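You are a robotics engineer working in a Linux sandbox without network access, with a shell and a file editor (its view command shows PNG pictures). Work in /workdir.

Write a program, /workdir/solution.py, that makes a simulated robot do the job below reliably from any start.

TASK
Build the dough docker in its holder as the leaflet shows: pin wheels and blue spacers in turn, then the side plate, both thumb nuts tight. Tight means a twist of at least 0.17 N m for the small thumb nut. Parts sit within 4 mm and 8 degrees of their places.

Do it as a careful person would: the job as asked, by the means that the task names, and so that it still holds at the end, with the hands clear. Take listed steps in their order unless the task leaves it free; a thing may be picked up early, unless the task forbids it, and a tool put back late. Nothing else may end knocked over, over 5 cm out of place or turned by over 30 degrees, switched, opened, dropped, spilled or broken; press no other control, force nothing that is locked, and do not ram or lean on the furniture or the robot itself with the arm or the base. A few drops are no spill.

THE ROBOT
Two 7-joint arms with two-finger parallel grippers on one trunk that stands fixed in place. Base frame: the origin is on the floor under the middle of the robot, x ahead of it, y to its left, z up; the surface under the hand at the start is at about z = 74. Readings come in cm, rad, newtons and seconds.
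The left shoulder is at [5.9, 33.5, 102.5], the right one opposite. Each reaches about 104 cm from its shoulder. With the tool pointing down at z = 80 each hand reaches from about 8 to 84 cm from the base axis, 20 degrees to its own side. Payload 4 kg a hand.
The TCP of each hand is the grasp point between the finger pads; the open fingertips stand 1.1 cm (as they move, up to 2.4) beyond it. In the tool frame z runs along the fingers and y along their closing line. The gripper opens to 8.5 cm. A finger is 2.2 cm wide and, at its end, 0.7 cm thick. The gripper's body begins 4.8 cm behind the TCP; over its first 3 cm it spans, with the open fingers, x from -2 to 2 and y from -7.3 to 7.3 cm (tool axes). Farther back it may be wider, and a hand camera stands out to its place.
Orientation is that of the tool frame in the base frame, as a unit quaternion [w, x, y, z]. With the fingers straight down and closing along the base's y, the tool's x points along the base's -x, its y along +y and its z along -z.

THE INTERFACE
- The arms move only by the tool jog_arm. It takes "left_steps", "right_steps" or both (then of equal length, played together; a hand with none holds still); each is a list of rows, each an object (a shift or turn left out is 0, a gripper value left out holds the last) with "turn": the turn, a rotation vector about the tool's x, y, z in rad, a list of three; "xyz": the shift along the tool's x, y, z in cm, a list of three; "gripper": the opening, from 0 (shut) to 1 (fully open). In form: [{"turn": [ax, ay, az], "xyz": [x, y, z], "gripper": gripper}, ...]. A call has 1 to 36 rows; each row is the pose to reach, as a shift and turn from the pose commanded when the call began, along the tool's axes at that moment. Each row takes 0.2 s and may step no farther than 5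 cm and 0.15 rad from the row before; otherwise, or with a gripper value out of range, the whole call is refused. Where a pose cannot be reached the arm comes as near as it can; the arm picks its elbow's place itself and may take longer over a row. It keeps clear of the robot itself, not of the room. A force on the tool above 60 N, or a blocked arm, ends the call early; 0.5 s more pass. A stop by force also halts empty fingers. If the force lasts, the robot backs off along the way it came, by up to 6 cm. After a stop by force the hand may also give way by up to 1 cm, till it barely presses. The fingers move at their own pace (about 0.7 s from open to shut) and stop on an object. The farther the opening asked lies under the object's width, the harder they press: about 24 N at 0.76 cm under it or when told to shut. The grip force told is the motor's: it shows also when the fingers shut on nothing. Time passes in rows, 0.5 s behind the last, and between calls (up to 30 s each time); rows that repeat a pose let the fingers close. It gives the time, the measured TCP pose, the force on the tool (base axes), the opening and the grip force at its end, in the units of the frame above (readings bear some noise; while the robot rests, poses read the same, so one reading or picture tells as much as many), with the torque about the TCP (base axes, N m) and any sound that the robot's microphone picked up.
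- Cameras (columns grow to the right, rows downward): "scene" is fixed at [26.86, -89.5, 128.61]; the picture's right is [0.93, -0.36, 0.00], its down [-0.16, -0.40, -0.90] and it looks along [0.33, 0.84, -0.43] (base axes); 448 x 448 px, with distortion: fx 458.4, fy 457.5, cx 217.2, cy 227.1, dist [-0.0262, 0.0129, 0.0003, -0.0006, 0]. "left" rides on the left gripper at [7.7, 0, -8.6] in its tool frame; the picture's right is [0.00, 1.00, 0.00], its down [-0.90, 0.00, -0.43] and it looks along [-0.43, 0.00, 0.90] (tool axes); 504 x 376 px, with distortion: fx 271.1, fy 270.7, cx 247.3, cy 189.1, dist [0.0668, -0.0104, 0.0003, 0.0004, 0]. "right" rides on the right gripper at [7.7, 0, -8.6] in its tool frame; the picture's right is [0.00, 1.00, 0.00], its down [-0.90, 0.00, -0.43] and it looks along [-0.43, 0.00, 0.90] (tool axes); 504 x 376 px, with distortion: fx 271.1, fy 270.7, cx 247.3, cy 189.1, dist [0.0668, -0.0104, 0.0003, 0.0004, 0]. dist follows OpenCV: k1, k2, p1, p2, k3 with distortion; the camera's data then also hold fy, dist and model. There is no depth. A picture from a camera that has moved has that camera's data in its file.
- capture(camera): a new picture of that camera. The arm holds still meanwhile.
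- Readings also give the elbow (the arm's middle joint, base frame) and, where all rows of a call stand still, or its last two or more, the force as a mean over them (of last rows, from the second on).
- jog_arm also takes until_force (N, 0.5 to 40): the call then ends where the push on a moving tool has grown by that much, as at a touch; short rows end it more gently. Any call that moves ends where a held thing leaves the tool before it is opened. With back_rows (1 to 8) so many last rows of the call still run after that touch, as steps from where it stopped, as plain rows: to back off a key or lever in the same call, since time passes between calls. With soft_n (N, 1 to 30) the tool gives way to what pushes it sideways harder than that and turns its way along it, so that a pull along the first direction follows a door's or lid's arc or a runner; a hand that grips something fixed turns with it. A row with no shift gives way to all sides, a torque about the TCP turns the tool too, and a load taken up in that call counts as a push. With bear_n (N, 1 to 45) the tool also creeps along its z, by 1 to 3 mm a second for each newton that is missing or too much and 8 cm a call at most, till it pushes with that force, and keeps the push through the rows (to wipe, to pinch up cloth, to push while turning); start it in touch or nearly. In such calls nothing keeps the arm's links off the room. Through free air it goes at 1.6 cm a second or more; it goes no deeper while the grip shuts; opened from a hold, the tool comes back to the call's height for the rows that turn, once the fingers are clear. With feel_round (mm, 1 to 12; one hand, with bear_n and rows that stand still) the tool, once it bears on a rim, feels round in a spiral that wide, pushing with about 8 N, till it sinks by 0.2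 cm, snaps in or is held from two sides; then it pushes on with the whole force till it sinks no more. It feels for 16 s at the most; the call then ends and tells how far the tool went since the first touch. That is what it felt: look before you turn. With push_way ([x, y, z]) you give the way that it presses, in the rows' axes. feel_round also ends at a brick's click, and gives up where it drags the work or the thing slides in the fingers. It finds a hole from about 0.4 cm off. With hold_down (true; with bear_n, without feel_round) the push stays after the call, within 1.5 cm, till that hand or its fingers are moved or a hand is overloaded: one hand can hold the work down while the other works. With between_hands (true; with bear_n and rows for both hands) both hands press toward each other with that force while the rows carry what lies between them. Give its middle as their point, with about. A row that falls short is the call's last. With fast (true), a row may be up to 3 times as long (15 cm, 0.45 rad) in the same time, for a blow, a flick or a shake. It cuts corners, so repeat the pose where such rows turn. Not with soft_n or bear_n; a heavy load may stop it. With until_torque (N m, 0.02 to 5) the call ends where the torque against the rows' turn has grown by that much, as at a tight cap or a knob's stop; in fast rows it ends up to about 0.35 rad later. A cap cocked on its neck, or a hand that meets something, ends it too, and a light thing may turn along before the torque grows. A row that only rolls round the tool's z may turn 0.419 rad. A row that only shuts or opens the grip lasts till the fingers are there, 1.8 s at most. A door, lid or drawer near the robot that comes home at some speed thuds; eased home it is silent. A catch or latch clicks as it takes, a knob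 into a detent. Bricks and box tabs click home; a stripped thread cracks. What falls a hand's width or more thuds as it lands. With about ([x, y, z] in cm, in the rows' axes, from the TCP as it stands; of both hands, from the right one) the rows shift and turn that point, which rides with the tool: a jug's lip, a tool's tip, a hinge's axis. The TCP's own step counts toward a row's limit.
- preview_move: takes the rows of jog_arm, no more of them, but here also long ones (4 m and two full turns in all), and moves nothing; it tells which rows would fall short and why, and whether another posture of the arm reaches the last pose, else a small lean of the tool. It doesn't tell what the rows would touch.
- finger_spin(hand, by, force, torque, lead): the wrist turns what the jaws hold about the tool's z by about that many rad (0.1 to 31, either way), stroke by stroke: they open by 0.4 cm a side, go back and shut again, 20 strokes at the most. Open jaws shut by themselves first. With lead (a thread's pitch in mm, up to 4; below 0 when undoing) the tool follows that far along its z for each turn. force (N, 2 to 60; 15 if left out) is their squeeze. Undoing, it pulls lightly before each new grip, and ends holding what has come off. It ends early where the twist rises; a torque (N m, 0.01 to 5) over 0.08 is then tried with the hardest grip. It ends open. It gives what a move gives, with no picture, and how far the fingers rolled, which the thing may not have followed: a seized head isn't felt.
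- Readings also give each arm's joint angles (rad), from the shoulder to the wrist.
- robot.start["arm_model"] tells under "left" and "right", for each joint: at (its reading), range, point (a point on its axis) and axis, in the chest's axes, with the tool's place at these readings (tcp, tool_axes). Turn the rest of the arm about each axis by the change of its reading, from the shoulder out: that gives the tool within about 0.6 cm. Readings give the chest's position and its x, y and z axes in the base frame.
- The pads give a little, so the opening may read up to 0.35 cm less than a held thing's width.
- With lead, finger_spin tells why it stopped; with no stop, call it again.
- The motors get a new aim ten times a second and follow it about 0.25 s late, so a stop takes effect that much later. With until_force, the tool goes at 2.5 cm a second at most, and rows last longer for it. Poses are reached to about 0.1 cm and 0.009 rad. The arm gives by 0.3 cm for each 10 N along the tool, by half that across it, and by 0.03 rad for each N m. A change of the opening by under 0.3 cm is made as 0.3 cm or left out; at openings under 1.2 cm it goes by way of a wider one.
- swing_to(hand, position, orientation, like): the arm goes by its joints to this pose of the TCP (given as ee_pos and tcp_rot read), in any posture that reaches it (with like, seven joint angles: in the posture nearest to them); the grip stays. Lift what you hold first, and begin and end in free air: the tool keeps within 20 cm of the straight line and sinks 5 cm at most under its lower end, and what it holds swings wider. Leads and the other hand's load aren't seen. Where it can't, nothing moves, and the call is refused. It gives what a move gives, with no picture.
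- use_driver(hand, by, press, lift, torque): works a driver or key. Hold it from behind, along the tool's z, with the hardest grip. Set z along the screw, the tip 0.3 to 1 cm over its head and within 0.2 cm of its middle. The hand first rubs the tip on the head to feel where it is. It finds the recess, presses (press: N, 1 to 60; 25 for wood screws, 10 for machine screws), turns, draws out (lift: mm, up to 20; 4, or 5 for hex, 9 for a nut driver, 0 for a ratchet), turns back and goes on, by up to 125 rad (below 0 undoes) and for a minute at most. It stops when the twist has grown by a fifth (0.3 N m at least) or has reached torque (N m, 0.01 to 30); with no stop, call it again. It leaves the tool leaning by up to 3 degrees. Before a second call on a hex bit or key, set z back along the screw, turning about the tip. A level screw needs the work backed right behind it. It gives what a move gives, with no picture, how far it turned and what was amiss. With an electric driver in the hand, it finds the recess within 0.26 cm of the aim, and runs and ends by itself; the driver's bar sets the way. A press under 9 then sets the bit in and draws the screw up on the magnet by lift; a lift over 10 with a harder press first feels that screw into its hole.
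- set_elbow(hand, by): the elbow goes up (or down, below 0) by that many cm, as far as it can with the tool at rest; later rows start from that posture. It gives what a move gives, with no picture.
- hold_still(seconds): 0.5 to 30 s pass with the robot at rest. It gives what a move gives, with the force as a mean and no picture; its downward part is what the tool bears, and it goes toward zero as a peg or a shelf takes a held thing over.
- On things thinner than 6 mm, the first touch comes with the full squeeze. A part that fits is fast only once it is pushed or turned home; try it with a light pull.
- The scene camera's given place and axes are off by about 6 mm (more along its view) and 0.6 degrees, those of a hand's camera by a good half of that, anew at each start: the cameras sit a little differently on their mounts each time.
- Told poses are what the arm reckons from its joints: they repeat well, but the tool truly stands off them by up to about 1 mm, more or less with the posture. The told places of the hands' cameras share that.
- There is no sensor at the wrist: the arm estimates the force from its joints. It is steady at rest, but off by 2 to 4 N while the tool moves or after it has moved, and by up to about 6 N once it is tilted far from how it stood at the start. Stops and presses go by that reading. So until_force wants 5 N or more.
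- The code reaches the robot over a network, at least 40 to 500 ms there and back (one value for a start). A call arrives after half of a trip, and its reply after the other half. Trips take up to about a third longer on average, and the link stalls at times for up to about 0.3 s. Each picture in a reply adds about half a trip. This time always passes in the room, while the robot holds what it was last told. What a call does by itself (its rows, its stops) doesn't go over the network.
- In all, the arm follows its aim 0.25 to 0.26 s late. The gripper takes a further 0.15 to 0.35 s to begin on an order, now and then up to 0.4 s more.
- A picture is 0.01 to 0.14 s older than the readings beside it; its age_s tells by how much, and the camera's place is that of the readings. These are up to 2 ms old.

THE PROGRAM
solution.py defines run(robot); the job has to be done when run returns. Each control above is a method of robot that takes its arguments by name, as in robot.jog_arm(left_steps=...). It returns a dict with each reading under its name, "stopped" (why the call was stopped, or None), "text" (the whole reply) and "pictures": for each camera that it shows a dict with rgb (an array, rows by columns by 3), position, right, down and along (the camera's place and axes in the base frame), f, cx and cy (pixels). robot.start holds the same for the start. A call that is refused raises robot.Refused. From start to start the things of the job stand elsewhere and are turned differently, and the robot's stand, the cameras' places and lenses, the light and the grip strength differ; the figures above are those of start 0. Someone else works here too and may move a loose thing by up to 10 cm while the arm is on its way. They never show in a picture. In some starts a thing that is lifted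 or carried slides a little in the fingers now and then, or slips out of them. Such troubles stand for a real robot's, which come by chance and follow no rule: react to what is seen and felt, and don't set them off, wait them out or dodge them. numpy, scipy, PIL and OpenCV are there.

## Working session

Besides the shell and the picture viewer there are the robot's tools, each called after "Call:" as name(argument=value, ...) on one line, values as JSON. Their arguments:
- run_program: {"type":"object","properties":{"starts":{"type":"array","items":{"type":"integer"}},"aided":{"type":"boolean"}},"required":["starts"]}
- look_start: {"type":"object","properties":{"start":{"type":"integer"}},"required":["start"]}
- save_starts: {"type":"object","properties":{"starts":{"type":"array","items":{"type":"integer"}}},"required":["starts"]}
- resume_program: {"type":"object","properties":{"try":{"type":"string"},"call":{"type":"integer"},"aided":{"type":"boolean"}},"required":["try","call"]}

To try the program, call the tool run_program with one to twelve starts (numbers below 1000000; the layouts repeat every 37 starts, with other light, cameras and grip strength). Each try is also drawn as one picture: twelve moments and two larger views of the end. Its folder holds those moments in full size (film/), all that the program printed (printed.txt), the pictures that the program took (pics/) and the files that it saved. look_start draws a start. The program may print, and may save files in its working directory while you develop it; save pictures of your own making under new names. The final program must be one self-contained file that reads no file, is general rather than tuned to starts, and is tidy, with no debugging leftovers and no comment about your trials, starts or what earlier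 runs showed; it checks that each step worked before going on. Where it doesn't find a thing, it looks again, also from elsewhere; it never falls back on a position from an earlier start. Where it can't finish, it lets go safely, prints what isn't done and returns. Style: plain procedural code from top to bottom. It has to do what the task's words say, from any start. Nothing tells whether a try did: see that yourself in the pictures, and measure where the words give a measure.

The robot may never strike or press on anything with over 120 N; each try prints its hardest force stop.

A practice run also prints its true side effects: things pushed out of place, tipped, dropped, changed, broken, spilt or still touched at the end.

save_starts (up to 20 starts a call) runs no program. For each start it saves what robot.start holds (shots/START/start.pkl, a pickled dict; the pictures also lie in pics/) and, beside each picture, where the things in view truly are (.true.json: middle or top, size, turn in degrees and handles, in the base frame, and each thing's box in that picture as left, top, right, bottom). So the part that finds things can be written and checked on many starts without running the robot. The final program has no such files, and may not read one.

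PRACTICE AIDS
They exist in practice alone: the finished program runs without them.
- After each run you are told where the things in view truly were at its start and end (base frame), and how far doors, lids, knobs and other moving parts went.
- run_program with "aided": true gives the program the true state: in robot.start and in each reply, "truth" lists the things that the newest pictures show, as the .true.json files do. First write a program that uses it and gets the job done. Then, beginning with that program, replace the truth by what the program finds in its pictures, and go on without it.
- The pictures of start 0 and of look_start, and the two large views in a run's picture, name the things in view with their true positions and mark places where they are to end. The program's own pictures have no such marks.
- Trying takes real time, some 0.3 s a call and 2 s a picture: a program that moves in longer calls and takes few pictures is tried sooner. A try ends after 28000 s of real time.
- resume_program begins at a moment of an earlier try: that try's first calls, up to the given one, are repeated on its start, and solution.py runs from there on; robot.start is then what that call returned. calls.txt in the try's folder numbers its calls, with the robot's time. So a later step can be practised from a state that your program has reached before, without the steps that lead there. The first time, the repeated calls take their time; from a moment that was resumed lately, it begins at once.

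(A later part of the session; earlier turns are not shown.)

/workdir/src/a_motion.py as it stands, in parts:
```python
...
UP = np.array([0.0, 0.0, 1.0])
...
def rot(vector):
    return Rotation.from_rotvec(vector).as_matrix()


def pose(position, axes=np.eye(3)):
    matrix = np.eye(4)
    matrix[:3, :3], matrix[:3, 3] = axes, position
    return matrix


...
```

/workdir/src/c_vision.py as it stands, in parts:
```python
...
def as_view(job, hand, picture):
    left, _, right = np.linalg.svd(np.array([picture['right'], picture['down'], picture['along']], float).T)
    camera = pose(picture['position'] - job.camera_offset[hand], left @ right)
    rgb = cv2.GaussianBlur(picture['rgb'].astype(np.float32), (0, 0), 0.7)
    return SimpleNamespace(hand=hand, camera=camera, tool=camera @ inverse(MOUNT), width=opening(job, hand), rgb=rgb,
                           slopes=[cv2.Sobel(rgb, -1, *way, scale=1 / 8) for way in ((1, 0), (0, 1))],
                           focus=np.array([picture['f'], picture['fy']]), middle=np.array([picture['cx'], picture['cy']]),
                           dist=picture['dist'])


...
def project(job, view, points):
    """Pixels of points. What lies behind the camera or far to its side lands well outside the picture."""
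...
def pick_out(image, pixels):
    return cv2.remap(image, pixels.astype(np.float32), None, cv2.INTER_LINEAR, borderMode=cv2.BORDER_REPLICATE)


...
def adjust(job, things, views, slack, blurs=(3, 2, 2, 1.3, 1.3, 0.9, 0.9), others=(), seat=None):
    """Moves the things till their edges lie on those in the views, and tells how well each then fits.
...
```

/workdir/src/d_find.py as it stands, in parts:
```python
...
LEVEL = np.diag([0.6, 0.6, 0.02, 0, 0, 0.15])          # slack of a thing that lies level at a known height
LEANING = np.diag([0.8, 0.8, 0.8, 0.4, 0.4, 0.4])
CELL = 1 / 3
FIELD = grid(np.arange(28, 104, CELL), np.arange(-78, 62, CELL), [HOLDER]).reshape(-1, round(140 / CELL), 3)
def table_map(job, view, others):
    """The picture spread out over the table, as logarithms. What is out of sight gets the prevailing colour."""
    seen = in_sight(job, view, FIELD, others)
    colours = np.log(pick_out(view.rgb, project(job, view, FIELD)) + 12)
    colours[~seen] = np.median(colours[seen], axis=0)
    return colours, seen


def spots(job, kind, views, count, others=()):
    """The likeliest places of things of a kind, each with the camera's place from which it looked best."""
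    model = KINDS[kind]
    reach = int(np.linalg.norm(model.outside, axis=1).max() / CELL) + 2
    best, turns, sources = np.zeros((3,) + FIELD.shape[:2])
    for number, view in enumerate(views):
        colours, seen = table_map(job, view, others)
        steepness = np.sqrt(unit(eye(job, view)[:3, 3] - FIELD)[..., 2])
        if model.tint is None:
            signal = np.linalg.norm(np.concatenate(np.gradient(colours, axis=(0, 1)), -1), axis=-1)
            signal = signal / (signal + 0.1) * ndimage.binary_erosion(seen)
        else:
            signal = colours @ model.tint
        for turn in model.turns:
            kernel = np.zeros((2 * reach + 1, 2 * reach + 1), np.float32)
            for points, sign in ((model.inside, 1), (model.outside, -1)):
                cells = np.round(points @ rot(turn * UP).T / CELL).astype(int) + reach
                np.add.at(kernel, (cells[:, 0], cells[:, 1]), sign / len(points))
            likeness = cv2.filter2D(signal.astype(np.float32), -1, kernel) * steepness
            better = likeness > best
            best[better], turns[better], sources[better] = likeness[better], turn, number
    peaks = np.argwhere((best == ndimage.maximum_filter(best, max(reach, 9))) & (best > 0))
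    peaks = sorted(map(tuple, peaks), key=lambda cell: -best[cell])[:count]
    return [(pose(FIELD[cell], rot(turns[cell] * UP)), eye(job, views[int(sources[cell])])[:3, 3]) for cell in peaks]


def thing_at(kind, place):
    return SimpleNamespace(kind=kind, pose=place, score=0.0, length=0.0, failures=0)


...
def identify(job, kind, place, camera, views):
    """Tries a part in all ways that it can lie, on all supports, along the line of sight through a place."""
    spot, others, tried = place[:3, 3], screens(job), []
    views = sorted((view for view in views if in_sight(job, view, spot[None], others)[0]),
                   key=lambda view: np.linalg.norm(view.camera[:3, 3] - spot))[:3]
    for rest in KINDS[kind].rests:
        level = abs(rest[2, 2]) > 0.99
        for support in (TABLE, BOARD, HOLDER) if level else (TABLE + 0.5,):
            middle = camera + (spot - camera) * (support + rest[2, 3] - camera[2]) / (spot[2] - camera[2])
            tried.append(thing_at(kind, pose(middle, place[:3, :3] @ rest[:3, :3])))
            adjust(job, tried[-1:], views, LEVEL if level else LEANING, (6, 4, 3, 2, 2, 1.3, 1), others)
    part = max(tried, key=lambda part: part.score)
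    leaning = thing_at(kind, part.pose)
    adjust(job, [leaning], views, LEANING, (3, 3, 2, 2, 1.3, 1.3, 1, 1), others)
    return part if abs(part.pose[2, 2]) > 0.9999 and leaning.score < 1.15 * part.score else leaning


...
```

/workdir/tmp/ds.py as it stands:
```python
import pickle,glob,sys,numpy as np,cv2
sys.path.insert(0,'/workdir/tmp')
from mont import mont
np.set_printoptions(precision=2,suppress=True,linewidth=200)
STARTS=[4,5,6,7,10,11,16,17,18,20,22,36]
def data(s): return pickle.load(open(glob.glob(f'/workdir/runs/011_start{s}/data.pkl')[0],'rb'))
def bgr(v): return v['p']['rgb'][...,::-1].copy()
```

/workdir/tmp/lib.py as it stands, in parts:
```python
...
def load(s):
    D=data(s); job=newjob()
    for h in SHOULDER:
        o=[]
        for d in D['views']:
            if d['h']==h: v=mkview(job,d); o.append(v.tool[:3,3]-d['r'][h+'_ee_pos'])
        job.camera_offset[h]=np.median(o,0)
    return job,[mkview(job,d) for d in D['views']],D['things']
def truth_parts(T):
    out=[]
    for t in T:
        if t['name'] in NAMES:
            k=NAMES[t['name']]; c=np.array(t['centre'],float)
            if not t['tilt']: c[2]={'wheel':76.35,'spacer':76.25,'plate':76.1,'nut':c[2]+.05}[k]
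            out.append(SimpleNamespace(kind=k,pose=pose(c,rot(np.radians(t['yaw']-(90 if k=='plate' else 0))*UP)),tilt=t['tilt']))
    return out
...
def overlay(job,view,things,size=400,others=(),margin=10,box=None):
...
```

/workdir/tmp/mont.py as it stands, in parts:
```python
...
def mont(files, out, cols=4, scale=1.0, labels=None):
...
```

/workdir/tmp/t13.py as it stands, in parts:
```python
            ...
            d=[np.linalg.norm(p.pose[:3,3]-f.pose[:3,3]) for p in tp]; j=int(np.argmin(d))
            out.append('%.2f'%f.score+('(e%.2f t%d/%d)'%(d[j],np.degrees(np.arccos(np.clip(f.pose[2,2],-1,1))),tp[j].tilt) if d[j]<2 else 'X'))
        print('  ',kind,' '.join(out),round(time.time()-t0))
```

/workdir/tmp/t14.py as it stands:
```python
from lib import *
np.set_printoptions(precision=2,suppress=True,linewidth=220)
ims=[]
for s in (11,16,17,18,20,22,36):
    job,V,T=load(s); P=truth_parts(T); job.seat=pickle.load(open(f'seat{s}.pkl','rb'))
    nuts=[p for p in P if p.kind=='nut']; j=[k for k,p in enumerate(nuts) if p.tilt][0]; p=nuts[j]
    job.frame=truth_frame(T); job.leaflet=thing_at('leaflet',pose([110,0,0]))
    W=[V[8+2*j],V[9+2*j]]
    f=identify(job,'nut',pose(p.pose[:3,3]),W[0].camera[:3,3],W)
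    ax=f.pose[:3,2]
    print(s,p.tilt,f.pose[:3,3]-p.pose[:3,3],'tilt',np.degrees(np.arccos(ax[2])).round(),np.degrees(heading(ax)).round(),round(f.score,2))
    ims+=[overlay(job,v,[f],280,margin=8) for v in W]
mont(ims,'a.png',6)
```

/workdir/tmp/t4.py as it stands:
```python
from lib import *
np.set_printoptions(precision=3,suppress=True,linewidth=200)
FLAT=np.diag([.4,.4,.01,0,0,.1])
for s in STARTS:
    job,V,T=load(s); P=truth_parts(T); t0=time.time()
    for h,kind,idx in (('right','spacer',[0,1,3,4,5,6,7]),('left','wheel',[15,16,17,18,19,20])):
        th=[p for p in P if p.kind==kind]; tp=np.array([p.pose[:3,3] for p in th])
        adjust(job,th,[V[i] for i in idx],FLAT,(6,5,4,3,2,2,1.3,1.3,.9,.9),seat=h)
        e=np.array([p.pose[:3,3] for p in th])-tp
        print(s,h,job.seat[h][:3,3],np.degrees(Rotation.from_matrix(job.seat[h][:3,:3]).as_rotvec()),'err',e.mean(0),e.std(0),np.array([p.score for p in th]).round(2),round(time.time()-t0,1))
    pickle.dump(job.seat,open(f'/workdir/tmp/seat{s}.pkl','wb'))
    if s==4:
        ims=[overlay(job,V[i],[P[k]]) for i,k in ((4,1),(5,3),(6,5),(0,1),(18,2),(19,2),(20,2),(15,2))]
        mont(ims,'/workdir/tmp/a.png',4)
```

```bash
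cd /workdir && python3 - <<'EOF'
s=open('/workdir/src/c_vision.py').read()
s=s.replace("    rgb = cv2.GaussianBlur(picture['rgb'].astype(np.float32), (0, 0), 0.7)\n","    rgb = 130 * np.log(cv2.GaussianBlur(picture['rgb'].astype(np.float32), (0, 0), 0.7) + 25)\n")
open('/workdir/src/c_vision.py','w').write(s)
s=open('/workdir/src/d_find.py').read()
s=s.replace("np.log(pick_out(view.rgb, project(job, view, FIELD)) + 12)","pick_out(view.rgb, project(job, view, FIELD))").replace("signal / (signal + 0.1)","signal / (signal + 12)")
s=s.replace("""            adjust(job, tried[-1:], views, LEVEL if level else LEANING, (6, 4, 3, 2, 2, 1.3, 1), others)
""","""            adjust(job, tried[-1:], views, LEVEL if level else SHIFTING, (6, 4, 3, 2), others)
            adjust(job, tried[-1:], views, LEVEL if level else LEANING, (2, 2, 1.3, 1.3, 1), others)
""").replace("(3, 3, 2, 2, 1.3, 1.3, 1, 1), others)\n    return part if","(2, 2, 2, 1.3, 1.3, 1, 1), others)\n    return part if")
s=s.replace("LEANING = np.diag([0.8, 0.8, 0.8, 0.4, 0.4, 0.4])","SHIFTING = np.diag([0.8, 0.8, 0.6, 0, 0, 0])\nLEANING = np.diag([0.3, 0.3, 0.3, 0.3, 0.3, 0.3])")
open('/workdir/src/d_find.py','w').write(s)
s=open('/workdir/tmp/t13.py').read()
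s=s.replace("if d[j]<2 else 'X')","if d[j]<2 else 'X'+(str(f.pose[:3,3].round().astype(int))+'L%d'%f.length if f.score>.3 else ''))")
open('/workdir/tmp/t13.py','w').write(s)
EOF
cd tmp; python3 t4.py | cut -c1-140 | awk 'NR%3==0'; python3 t14.py; (python3 t13.py 4 6 11 16 17 > o1.txt 2>&1 & python3 t13.py 5 18 20 22 36 > o2.txt 2>&1; wait); cat o1.txt o2.txt | cut -c1-190 | sed 's/([e0-9. ]*t0\/0)//g'
```

```text
5 right [-0.014  0.066 -0.23 ] [-0.127 -0.092  0.464] err [-0.041 -0.004 -0.   ] [0.011 0.015 0.001] [0.57 0.61 0.67 0.6  0.63 0.67] 0.3
6 left [-0.066 -0.123  0.446] [ 0.018 -0.11   0.149] err [-0.004 -0.009  0.005] [0.037 0.029 0.001] [0.56 0.56 0.56 0.54 0.55 0.56] 1.0
10 right [ 0.021  0.1   -0.279] [ 0.171  0.102 -0.232] err [-0.03   0.013 -0.001] [0.029 0.035 0.   ] [0.59 0.62 0.62 0.63 0.66 0.66] 0.3
11 left [-0.119 -0.176  0.632] [-0.399 -0.507 -0.738] err [ 0.067 -0.07   0.   ] [0.031 0.029 0.002] [0.53 0.5  0.49 0.51 0.49 0.51] 1.0
17 right [ 0.212 -0.04   0.386] [ 0.007  0.213 -0.294] err [-0.076  0.076 -0.002] [0.03  0.027 0.001] [0.65 0.67 0.64 0.67 0.69 0.68] 0.3
18 left [0.007 0.029 0.03 ] [-0.137 -0.016  0.129] err [ 0.017 -0.008  0.006] [0.024 0.036 0.001] [0.5  0.51 0.52 0.5  0.51 0.53] 1.1
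22 right [ 0.404 -0.172 -0.061] [-0.207 -0.175  0.204] err [-0.01  -0.009  0.001] [0.007 0.01  0.001] [0.66 0.69 0.65 0.7  0.7  0.69] 0.3
36 left [0.297 0.247 0.419] [-0.178  0.042  0.349] err [-0.13   0.053  0.   ] [0.069 0.098 0.003] [0.51 0.48 0.45 0.46 0.49 0.46] 1.0
11 90 [-0.07  0.19  0.03] tilt 91.0 -107.0 0.51
16 90 [0.06 0.05 0.8 ] tilt 66.0 -5.0 0.34
17 90 [-0.13 -0.   -0.14] tilt 92.0 76.0 0.58
18 58 [-0.01 -0.    0.02] tilt 60.0 19.0 0.64
20 60 [-0.13 -0.06 -0.1 ] tilt 63.0 90.0 0.58
22 61 [-0.01  0.02  0.17] tilt 63.0 -174.0 0.56
36 71 [-0.12 -0.02 -0.13] tilt 74.0 -1.0 0.61
4 holder [-0.03 -0.01] 0.62 leaflet 0.76 boards [(0.06, 0.74), (0.07, 0.63)] 12
   spacer 0.72 0.71 0.70 0.69 0.66 0.66 0.24X 0.22X 0.19X 15
   plate 0.79 0.18X 0.15X 0.15X 18
   nut 0.63 0.63 0.35X[ 58 -72  76]L152 0.29X 0.18X 22
6 holder [ 0.04 -0.08] 0.65 leaflet 0.69 boards [(0.05, 0.63), (0.17, 0.63)] 12
   spacer 0.74 0.73 0.71 0.71 0.70 0.66 0.12X 0.09X 0.09X 15
   plate 0.62 0.25X 0.14X 0.13X 18
   nut 0.65 0.62 0.33X[ 95 -68  76]L89 0.13X 0.11X 24
11 holder [-0.08 -0.07] 0.66 leaflet 0.7 boards [(0.06, 0.67), (0.07, 0.65)] 12
   spacer 0.73 0.72 0.71 0.70 0.67 0.65 0.22X 0.22X 0.06X 15
   plate 0.72 0.43X[ 81 -79  74]L224 0.41X[ 73 -79  74]L465 0.15X 18
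   nut 0.68 0.40(e0.22 t82/90) 0.10X 0.05X 0.05X 24
16 holder [-0.05 -0.06] 0.65 leaflet 0.66 boards [(0.08, 0.74), (0.15, 0.73)] 12
   spacer 0.75 0.74 0.73 0.72 0.70 0.65 0.26X 0.14X 0.13X 16
   plate 0.77 0.16X 0.15X 18
   nut 0.69 0.50(e0.14 t89/90) 0.36X[ 77 -77  76]L164 0.31X[ 52 -77  75]L123 0.29X 23
17 holder [-0.03 -0.01] 0.65 leaflet 0.74 boards [(0.12, 0.74), (0.05, 0.69)] 12
   spacer 0.73 0.72 0.72 0.71 0.67 0.66 0.20X 0.18X 0.09X 15
   plate 0.82 0.27X 0.16X 0.15X 18
   nut 0.70 0.44(e0.56 t41/90) 0.32X[ 95 -72  76]L85 0.30X[ 42 -72  76]L63 23
5 holder [-0.01 -0.02] 0.66 leaflet 0.62 boards [(0.06, 0.7), (0.08, 0.67)] 12
   spacer 0.70 0.68 0.68 0.64 0.63 0.57 0.14X 0.13X 0.12X 15
   plate 0.65 0.37X[34 -2 74]L631 0.19X 0.18X 18
   nut 0.59 0.58(e0.49 t29/0) 0.34X[ 53 -77  76]L160 0.25X 0.16X 23
18 holder [-0.03 -0.03] 0.7 leaflet 0.71 boards [(0.02, 0.77), (0.02, 0.69)] 13
   spacer 0.77 0.74 0.73 0.71 0.69 0.69 0.27X 0.18X 0.10X 16
   plate 0.80 0.46X[ 92 -78  75]L236 0.16X 0.15X 19
   nut 0.72 0.37(e0.19 t58/58) 0.09X 0.07X 0.07X 25
20 holder [ 0.01 -0.01] 0.62 leaflet 0.73 boards [(0.1, 0.66), (0.01, 0.65)] 13
   spacer 0.72 0.71 0.71 0.67 0.65 0.64 0.13X 0.12X 0.07X 16
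   plate 0.72 0.41X[ 85 -79  74]L222 0.34X[ 74 -79  74]L449 0.34X[ 59 -79  74]L440 18
   nut 0.68 0.34(e0.44 t118/60) 0.22X 0.15X 0.07X 23
22 holder [ 0.01 -0.04] 0.67 leaflet 0.75 boards [(0.05, 0.76), (0.08, 0.74)] 13
   spacer 0.73 0.72 0.72 0.72 0.67 0.65 0.17X 0.16X 0.12X 16
   plate 0.78 0.39X[67 -7 74]L572 0.26X 0.16X 19
   nut 0.58 0.47(e0.06 t67/61) 0.09X 0.08X 0.07X 24
36 holder [-0.04  0.04] 0.6 leaflet 0.65 boards [(0.05, 0.7), (0.08, 0.65)] 12
   spacer 0.74 0.73 0.72 0.71 0.71 0.66 0.38X[ 73 -46  75]L200 0.18X 0.11X 15
   plate 0.78 0.31X[ 39 -12  74]L612 0.15X 0.13X 18
   nut 0.68 0.43(e0.15 t74/71) 0.40X[ 42 -77  76]L88 0.26X 0.16X 22
```

```bash
cd /workdir && python3 - <<'EOF'
s=open('/workdir/src/c_vision.py').read()
s=s.replace("130 * np.log(cv2.GaussianBlur(picture['rgb'].astype(np.float32), (0, 0), 0.7) + 25)","cv2.GaussianBlur(picture['rgb'].astype(np.float32), (0, 0), 0.7)")
open('/workdir/src/c_vision.py','w').write(s)
s=open('/workdir/src/d_find.py').read()
s=s.replace("pick_out(view.rgb, project(job, view, FIELD))","np.log(pick_out(view.rgb, project(job, view, FIELD)) + 12)").replace("signal / (signal + 12)","signal / (signal + 0.1)")
open('/workdir/src/d_find.py','w').write(s)
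EOF
cd tmp; python3 t4.py >/dev/null; cat > t15.py <<'EOF'
from lib import *
job,V,T=load(16); P=truth_parts(T); job.seat=pickle.load(open('seat16.pkl','rb'))
nuts=[p for p in P if p.kind=='nut']; j=[k for k,p in enumerate(nuts) if p.tilt][0]; p=nuts[j]
W=[V[8+2*j],V[9+2*j]]
t=thing_at('nut',pose(p.pose[:3,3]+[0,0,.45],rot(np.pi*UP)@rot([0,1.57,0]))); ims=[]
for b,sl in ((None,0),((6,),SHIFTING),((4,),SHIFTING),((3,2),SHIFTING),((2,2),LEANING),((1.3,1.3,1),LEANING)):
    if b: adjust(job,[t],W,sl,b)
    print(t.pose[:3,3]-p.pose[:3,3],t.pose[:3,2],t.score); ims.append([overlay(job,v,[t],280,margin=12) for v in W])
mont([i[0] for i in ims]+[i[1] for i in ims],'a.png',6)
EOF
python3 t15.py
```

```text
[0.   0.   0.45] [-1.  0.  0.] 0.0
[-0.01  0.12  0.29] [-1.  0.  0.] 0.5339029894491171
[-0.02  0.16  0.16] [-1.  0.  0.] 0.5305068104978224
[-0.07  0.18 -0.07] [-1.  0.  0.] 0.4477880551615908
[-0.12  0.17 -0.17] [-0.99  0.13  0.  ] 0.5577773387326748
[-0.14  0.16 -0.24] [-0.98  0.18 -0.01] 0.5696034403940232
```

View /workdir/tmp/a.png

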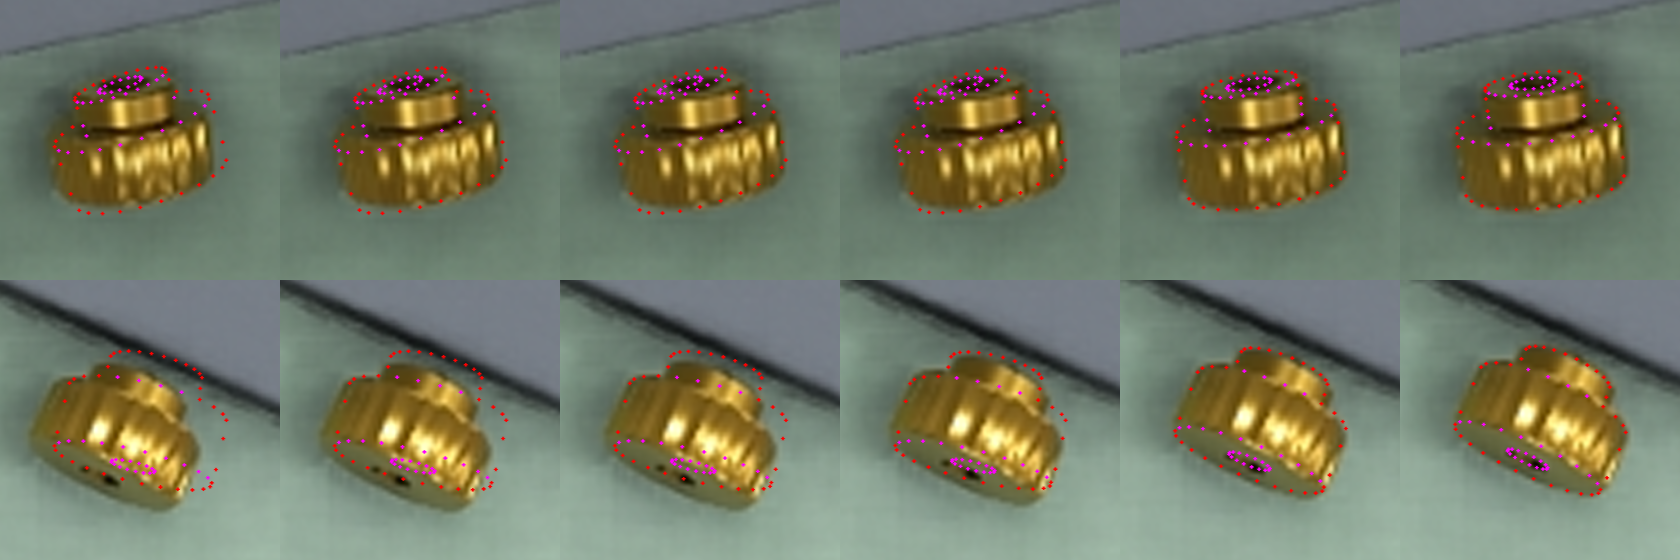

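```bash
cd /workdir; ls; ls src tmp runs; wc -l src/*.py; cat src/a_motion.py
```

```text
pics
runs
shots
solution.py
src
start0
tmp
runs:
003_start0
004_start0
005_start0
006_start0
007_start0
008_start0
009_start0
010_start0
011_start10
011_start11
011_start16
011_start17
011_start18
011_start20
011_start22
011_start36
011_start4
011_start5
011_start6
011_start7

src:
a_motion.py
b_models.py
c_vision.py
d_find.py

tmp:
a.png
b.png
base.py
base2.py
c.png
data.pkl
ds.py
kin.py
layouts.pkl
lib.py
m0.png
mock.py
mont.py
mount0r.npy
o1.txt
o2.txt
s0.pkl
seat10.pkl
seat11.pkl
seat16.pkl
seat17.pkl
seat18.pkl
seat20.pkl
seat22.pkl
seat36.pkl
seat4.pkl
seat5.pkl
seat6.pkl
seat7.pkl
show.py
sm.py
t1.py
t10.py
t11.py
t12.py
t13.py
t14.py
t15.py
t2.py
t3.py
t4.py
t5.py
t6.py
t7.py
t8.py
t9.py
vis.py
  288 src/a_motion.py
  103 src/b_models.py
  161 src/c_vision.py
   98 src/d_find.py
  650 total
"""Builds the dough docker: wheels and spacers in turn, the side plate, both thumb nuts.

Lengths are in cm and angles in rad. A pose is a 4 x 4 matrix in the base frame.
"""
from types import SimpleNamespace

import cv2
import numpy as np
from scipy import ndimage
from scipy.optimize import least_squares
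from scipy.spatial.transform import Rotation

UP = np.array([0.0, 0.0, 1.0])
TABLE, BOARD, HOLDER = 74.0, 75.0, 75.8     # heights of what parts can lie on; pegs are as high as the holder
POST = 5.2                                  # from the axle to the post, along the frame's y
ROD_END, STUD_END = 88.9, 90.7              # heights of the rods' shoulders and of their studs' tips

SHOULDER = {'left': np.array([6.0, 33.0, 102.5]), 'right': np.array([6.0, -33.0, 102.5])}
REST = {'left': np.array([36.0, 38.0, 106.0]), 'right': np.array([36.0, -42.0, 106.0])}
UPPER_ARM, FOREARM, HAND = 42.08, 31.43, 30.95
REACH = 71.0                                # shoulder to wrist, with a reserve
FULL_WIDTH = 8.52
MOUNT = np.array([[0, -0.9025, -0.4307, 7.7], [1, 0, 0, 0], [0, -0.4307, 0.9025, -8.66], [0, 0, 0, 1]])  # camera on tool
SEAT_SLACK = np.array([0.25, 0.25, 0.45, 0.005, 0.005, 0.005])                    # how far off its mount it may sit
GAZE = np.array([-0.26, 0.0, 0.966])        # a line of sight that passes above the fingers


# ---------------------------------------------------------------- geometry

def unit(v):
    return v / (np.linalg.norm(v, axis=-1, keepdims=True) + 1e-12)


def wrap(angle, period=2 * np.pi):
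    return (angle + period / 2) % period - period / 2


def rot(vector):
    return Rotation.from_rotvec(vector).as_matrix()


def pose(position, axes=np.eye(3)):
    matrix = np.eye(4)
    matrix[:3, :3], matrix[:3, 3] = axes, position
    return matrix


def inverse(matrix):
    return np.linalg.inv(matrix)


def apply(matrix, points):
    return np.asarray(points, float) @ matrix[:3, :3].T + matrix[:3, 3]


def shifted(matrix, by):
    return pose(matrix[:3, 3] + by, matrix[:3, :3])


def turned(matrix, vector, point):
    """The pose turned by a rotation vector about a point."""
    turn = rot(vector)
    return pose(point + turn @ (matrix[:3, 3] - point), turn @ matrix[:3, :3])


def compass(angle):
    return np.array([np.cos(angle), np.sin(angle), 0.0])


def heading(vector):
    return np.arctan2(vector[1], vector[0])


def ring(radius, z, count=32):
    angles = np.arange(count) * 2 * np.pi / count
    return np.c_[radius * np.cos(angles), radius * np.sin(angles), np.full(count, z)]


def grid(*ranges):
    return np.stack(np.meshgrid(*ranges, indexing='ij'), -1).reshape(-1, len(ranges)).astype(float)


# ---------------------------------------------------------------- the arm and its room

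def attitude(yaw, lean):
    """Tool axes: fingers down, camera toward yaw, then the fingers swung out toward lean by its length."""
    return rot(np.cross(lean, UP)) @ rot(yaw * UP) @ np.diag([1.0, -1.0, -1.0])


def wrist(tool):
    return tool[:3, 3] - HAND * tool[:3, 2]


def bearing(hand, point):
    return heading(point - SHOULDER[hand])


def yaw_and_lean(hand, tool):
    """The inverse of attitude, with the yaw counted from where the wrist is untwisted."""
    fingers = tool[:3, 2]
    lean = np.arccos(np.clip(-fingers[2], -1, 1)) * compass(heading(fingers))
    ahead = bearing(hand, wrist(tool))
    return ahead + wrap(heading(rot(np.cross(UP, lean)) @ tool[:3, 0]) - ahead), lean


def reachable(hand, tool, reach=REACH):
    arm = wrist(tool) - SHOULDER[hand]
    length = np.linalg.norm(arm)
    if not 28 < length <= reach or np.hypot(*arm[:2]) < 18:
        return False
    along = (length ** 2 + FOREARM ** 2 - UPPER_ARM ** 2) / (2 * length)
    forearm = along * unit(arm) - np.sqrt(FOREARM ** 2 - along ** 2) * unit(UP - arm * arm[2] / length ** 2)
    twist = yaw_and_lean(hand, tool)[0] - heading(arm)
    return unit(forearm) @ tool[:3, 2] > np.cos(1.9) and abs(twist) < 2.6


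def fingertip(width):
    """How far the fingertips stand beyond the TCP."""
    return np.sqrt(5.75 ** 2 - (width / 2 - 0.57) ** 2) - 3.3


def hand_boxes(width):
    """The hand as boxes in the tool frame, for y >= 0: lowest and highest corners."""
    tip, side = fingertip(width), width / 2
    return np.array([
        [[-1.1, side, tip - 3.9], [1.1, side + 0.75, tip]],
        [[-0.9, side, tip - 4.5], [0.9, side + 1.35, tip - 0.6]],
        [[-1.8, side, tip - 5.5], [1.8, side + 3.2, tip - 3.9]],
        [[-2.0, side / 2, -4.8], [2.0, max(side + 3.4, 5.6), tip - 5.0]],
        [[-2.0, 0.0, -10.0], [2.0, 7.1, -4.8]],
        [[-5.7, 0.0, -HAND - 4], [4.5, 4.5, -8.4]],
        [[4.0, 0.0, -12.2], [10.2, 2.0, -8.3]],
        [[4.0, 0.0, -17.0], [8.5, 4.7, -13.5]]])


def clearance(tool, width, balls):
    """The least gap between the hand and obstacles given as rows of x, y, z and radius."""
    points = (balls[:, :3] - tool[:3, 3]) @ tool[:3, :3]
    points[:, 1] = np.abs(points[:, 1])
    boxes = hand_boxes(width)
    outside = np.maximum(np.maximum(boxes[:, :1] - points, points - boxes[:, 1:]), 0)
    return (np.sqrt((outside ** 2).sum(-1)) - balls[:, 3]).min(initial=99.0)


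def lowest(tool, width):
    """The height of each of the hand's boxes at its lowest corner."""
    boxes, (x, y, z) = hand_boxes(width), tool[2, :3]
    return tool[2, 3] + (boxes[..., 0] * x).min(1) - boxes[:, 1, 1] * abs(y) + (boxes[..., 2] * z).min(1)


def balls(points, radius):
    return np.c_[points, np.full(len(points), radius)]


def obstacles(job, leave_out=None):
    """The frame with what is on it, its holder, the leaflet and the loose parts."""
    found = [job.leaflet]
    if job.frame is not None:
        rod, stud = np.arange(77, ROD_END - 0.3, 0.5), np.arange(ROD_END, STUD_END - 0.2, 0.25)
        for points, radius in ((grid([0], [0, POST], rod), 0.6),
                               (grid([0], [0, POST], stud), 0.3),
                               (grid([0], np.arange(7, 17.1, 0.7), [83]), 1.4),
                               (grid([-1.5, 0, 1.5], [12, 13.5, 15], np.arange(76, 83.6, 1)), 0.8),
                               (grid([-1.5, 0, 1.5], np.arange(-1.5, 7, 1), [76.4]), 0.6),
                               (grid(np.arange(-5.5, 5.6, 1), np.arange(-5.5, 17.6, 1), [HOLDER - 0.5]), 0.6)):
            found.append(balls(apply(job.frame, points), radius))
    for part in job.loose + job.built:
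        if part is not leave_out:
            found.append(balls(apply(part.pose, KINDS[part.kind].filling), KINDS[part.kind].height / 2))
    return np.vstack(found)


# ---------------------------------------------------------------- moving

def measured(job, hand):
    w, x, y, z = job.reply[hand + '_tcp_rot']
    return pose(job.reply[hand + '_ee_pos'], Rotation.from_quat([x, y, z, w]).as_matrix())


def line(hand, start, goal, step=4.0):
    """Poses from start to goal, a row apart."""
    (yaw0, lean0), (yaw1, lean1) = yaw_and_lean(hand, start), yaw_and_lean(hand, goal)
    shift = goal[:3, 3] - start[:3, 3]
    turn = np.hypot(yaw1 - yaw0, np.linalg.norm(lean1 - lean0))
    count = int(np.ceil(max(np.linalg.norm(shift) / step, turn / 0.125, 1e-3)))
    return [pose(start[:3, 3] + shift * s, attitude(yaw0 + (yaw1 - yaw0) * s, lean0 + (lean1 - lean0) * s))
            for s in np.arange(1, count + 1) / count]


def follow(job, hand, poses, width=None, **options):
    """Plays the poses as rows. Tells whether the hand arrived."""
    poses = list(poses)
    while poses:
        back, rows = inverse(job.aim[hand]), []
        while poses and len(rows) < 36:
            step = back @ poses[0]
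            turn = Rotation.from_matrix(step[:3, :3]).as_rotvec()
            if np.linalg.norm(turn) > 2.7:
                break
            rows.append({'xyz': step[:3, 3].tolist(), 'turn': turn.tolist()})
            if width is not None:
                rows[-1]['gripper'] = width / FULL_WIDTH
            job.aim[hand] = poses.pop(0)
        job.reply = job.robot.jog_arm(**{hand + '_steps': rows}, **options)
        miss = inverse(job.aim[hand]) @ measured(job, hand)
        if job.reply['stopped'] or np.linalg.norm(miss[:3, 3]) > 0.9 or np.trace(miss[:3, :3]) < 2.995:
            job.aim[hand] = measured(job, hand)
            return False
    return True


def move(job, hand, goal, step=4.0, **options):
    return follow(job, hand, line(hand, job.aim[hand], goal, step) + [goal], **options)


def opening(job, hand):
    return min(max(job.reply[hand + '_width'], 0.0), FULL_WIDTH)


def set_fingers(job, hand, width):
    job.reply = job.robot.jog_arm(**{hand + '_steps': [{'gripper': max(width, 0.0) / FULL_WIDTH}]})
    if job.reply['stopped']:
        job.aim[hand] = measured(job, hand)
    return opening(job, hand)


def rest_pose(hand):
    ahead = bearing(hand, REST[hand])
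    return pose(REST[hand], attitude(ahead, 0.3 * compass(ahead)))


def untwist(job, hand, tool):
    """Swings the arm, through free air, into the posture with the elbow up and the wrist straight."""
    x, y, z, w = Rotation.from_matrix(tool[:3, :3]).as_quat()
    job.reply = job.robot.swing_to(hand=hand, position=tool[:3, 3].tolist(), orientation=[w, x, y, z],
                                   like=[0, 0.4, 0, 1.4, 0, 1.3, 0])
    job.aim[hand] = measured(job, hand) if job.reply['stopped'] else tool


def raised(hand, tool, height):
    """The pose lifted till the TCP is that high, and drawn back as far as reach demands."""
    tool = shifted(tool, max(height - tool[2, 3], 0) * UP)
    for _ in range(30):
        if np.linalg.norm(wrist(tool) - SHOULDER[hand]) <= REACH:
            break
        tool = shifted(tool, -0.7 * compass(bearing(hand, wrist(tool))))
    return tool


def travel(job, hand, goal, load=None, width=None):
    """Goes to the goal by the lowest way that clears everything. load: the held part's pose in the tool frame."""
    things, start, now = obstacles(job), job.aim[hand], opening(job, hand)

    def gap(tool):
        gaps = [clearance(tool, w, things) for w in {now, now if width is None else width}]
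        if load is not None:
            gaps.append((np.linalg.norm(things[:, :3] - (tool @ load)[:3, 3], axis=1) - things[:, 3]).min() - 2.7)
        return min(gaps + [lowest(tool, now).min() - HOLDER])

    ways = [[goal]]
    ways += [[raised(hand, start, z), raised(hand, goal, z), goal] for z in (86, 92, 96, 99, 103, 107)]
    ways += [[raised(hand, start, z), rest_pose(hand), raised(hand, goal, z), goal] for z in (86, 99)]
    wanted, best = min(2.5, gap(start), gap(goal)) - 0.15, None
    for corners in ways:
        poses = []
        for before, corner in zip([start] + corners, corners):
            if not np.allclose(before, corner, atol=1e-3) or corner is goal:
                poses += line(hand, before, corner) + [corner]
        closer = [(a + b) / 2 for a, b in zip([start] + poses, poses)]
        margin = min(map(gap, poses + closer)) - 5 * (not all(reachable(hand, p, REACH + 1.5) for p in poses))
        if best is None or margin > best[0]:
            best = margin, poses
        if margin >= wanted:
            break
    return follow(job, hand, best[1], width)


def viewpoint(job, hand, target, distance, turn=0.0, tilt=0.0):
    """A pose from which the hand's camera sees the target, leaning out no more than it has to."""
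    things, ahead = obstacles(job), bearing(hand, target)
    for farther in (0, 3, 6, 10, 15, 20):
        for more in (0, 0.08, 0.16, 0.24, 0.32, 0.4, 0.5, 0.6, 0.7, 0.8, 0.9, 1.0, -0.15, -0.3, -0.5):
            axes = attitude(ahead + turn, min(tilt + more, 1.3) * compass(ahead))
            tool = pose(target - axes @ (MOUNT[:3, 3] + (distance + farther) * GAZE), axes)
            if (reachable(hand, tool) and lowest(tool, FULL_WIDTH).min() > HOLDER + 3
                    and clearance(tool, FULL_WIDTH, things) > 2.5):
                return tool
    return None
```

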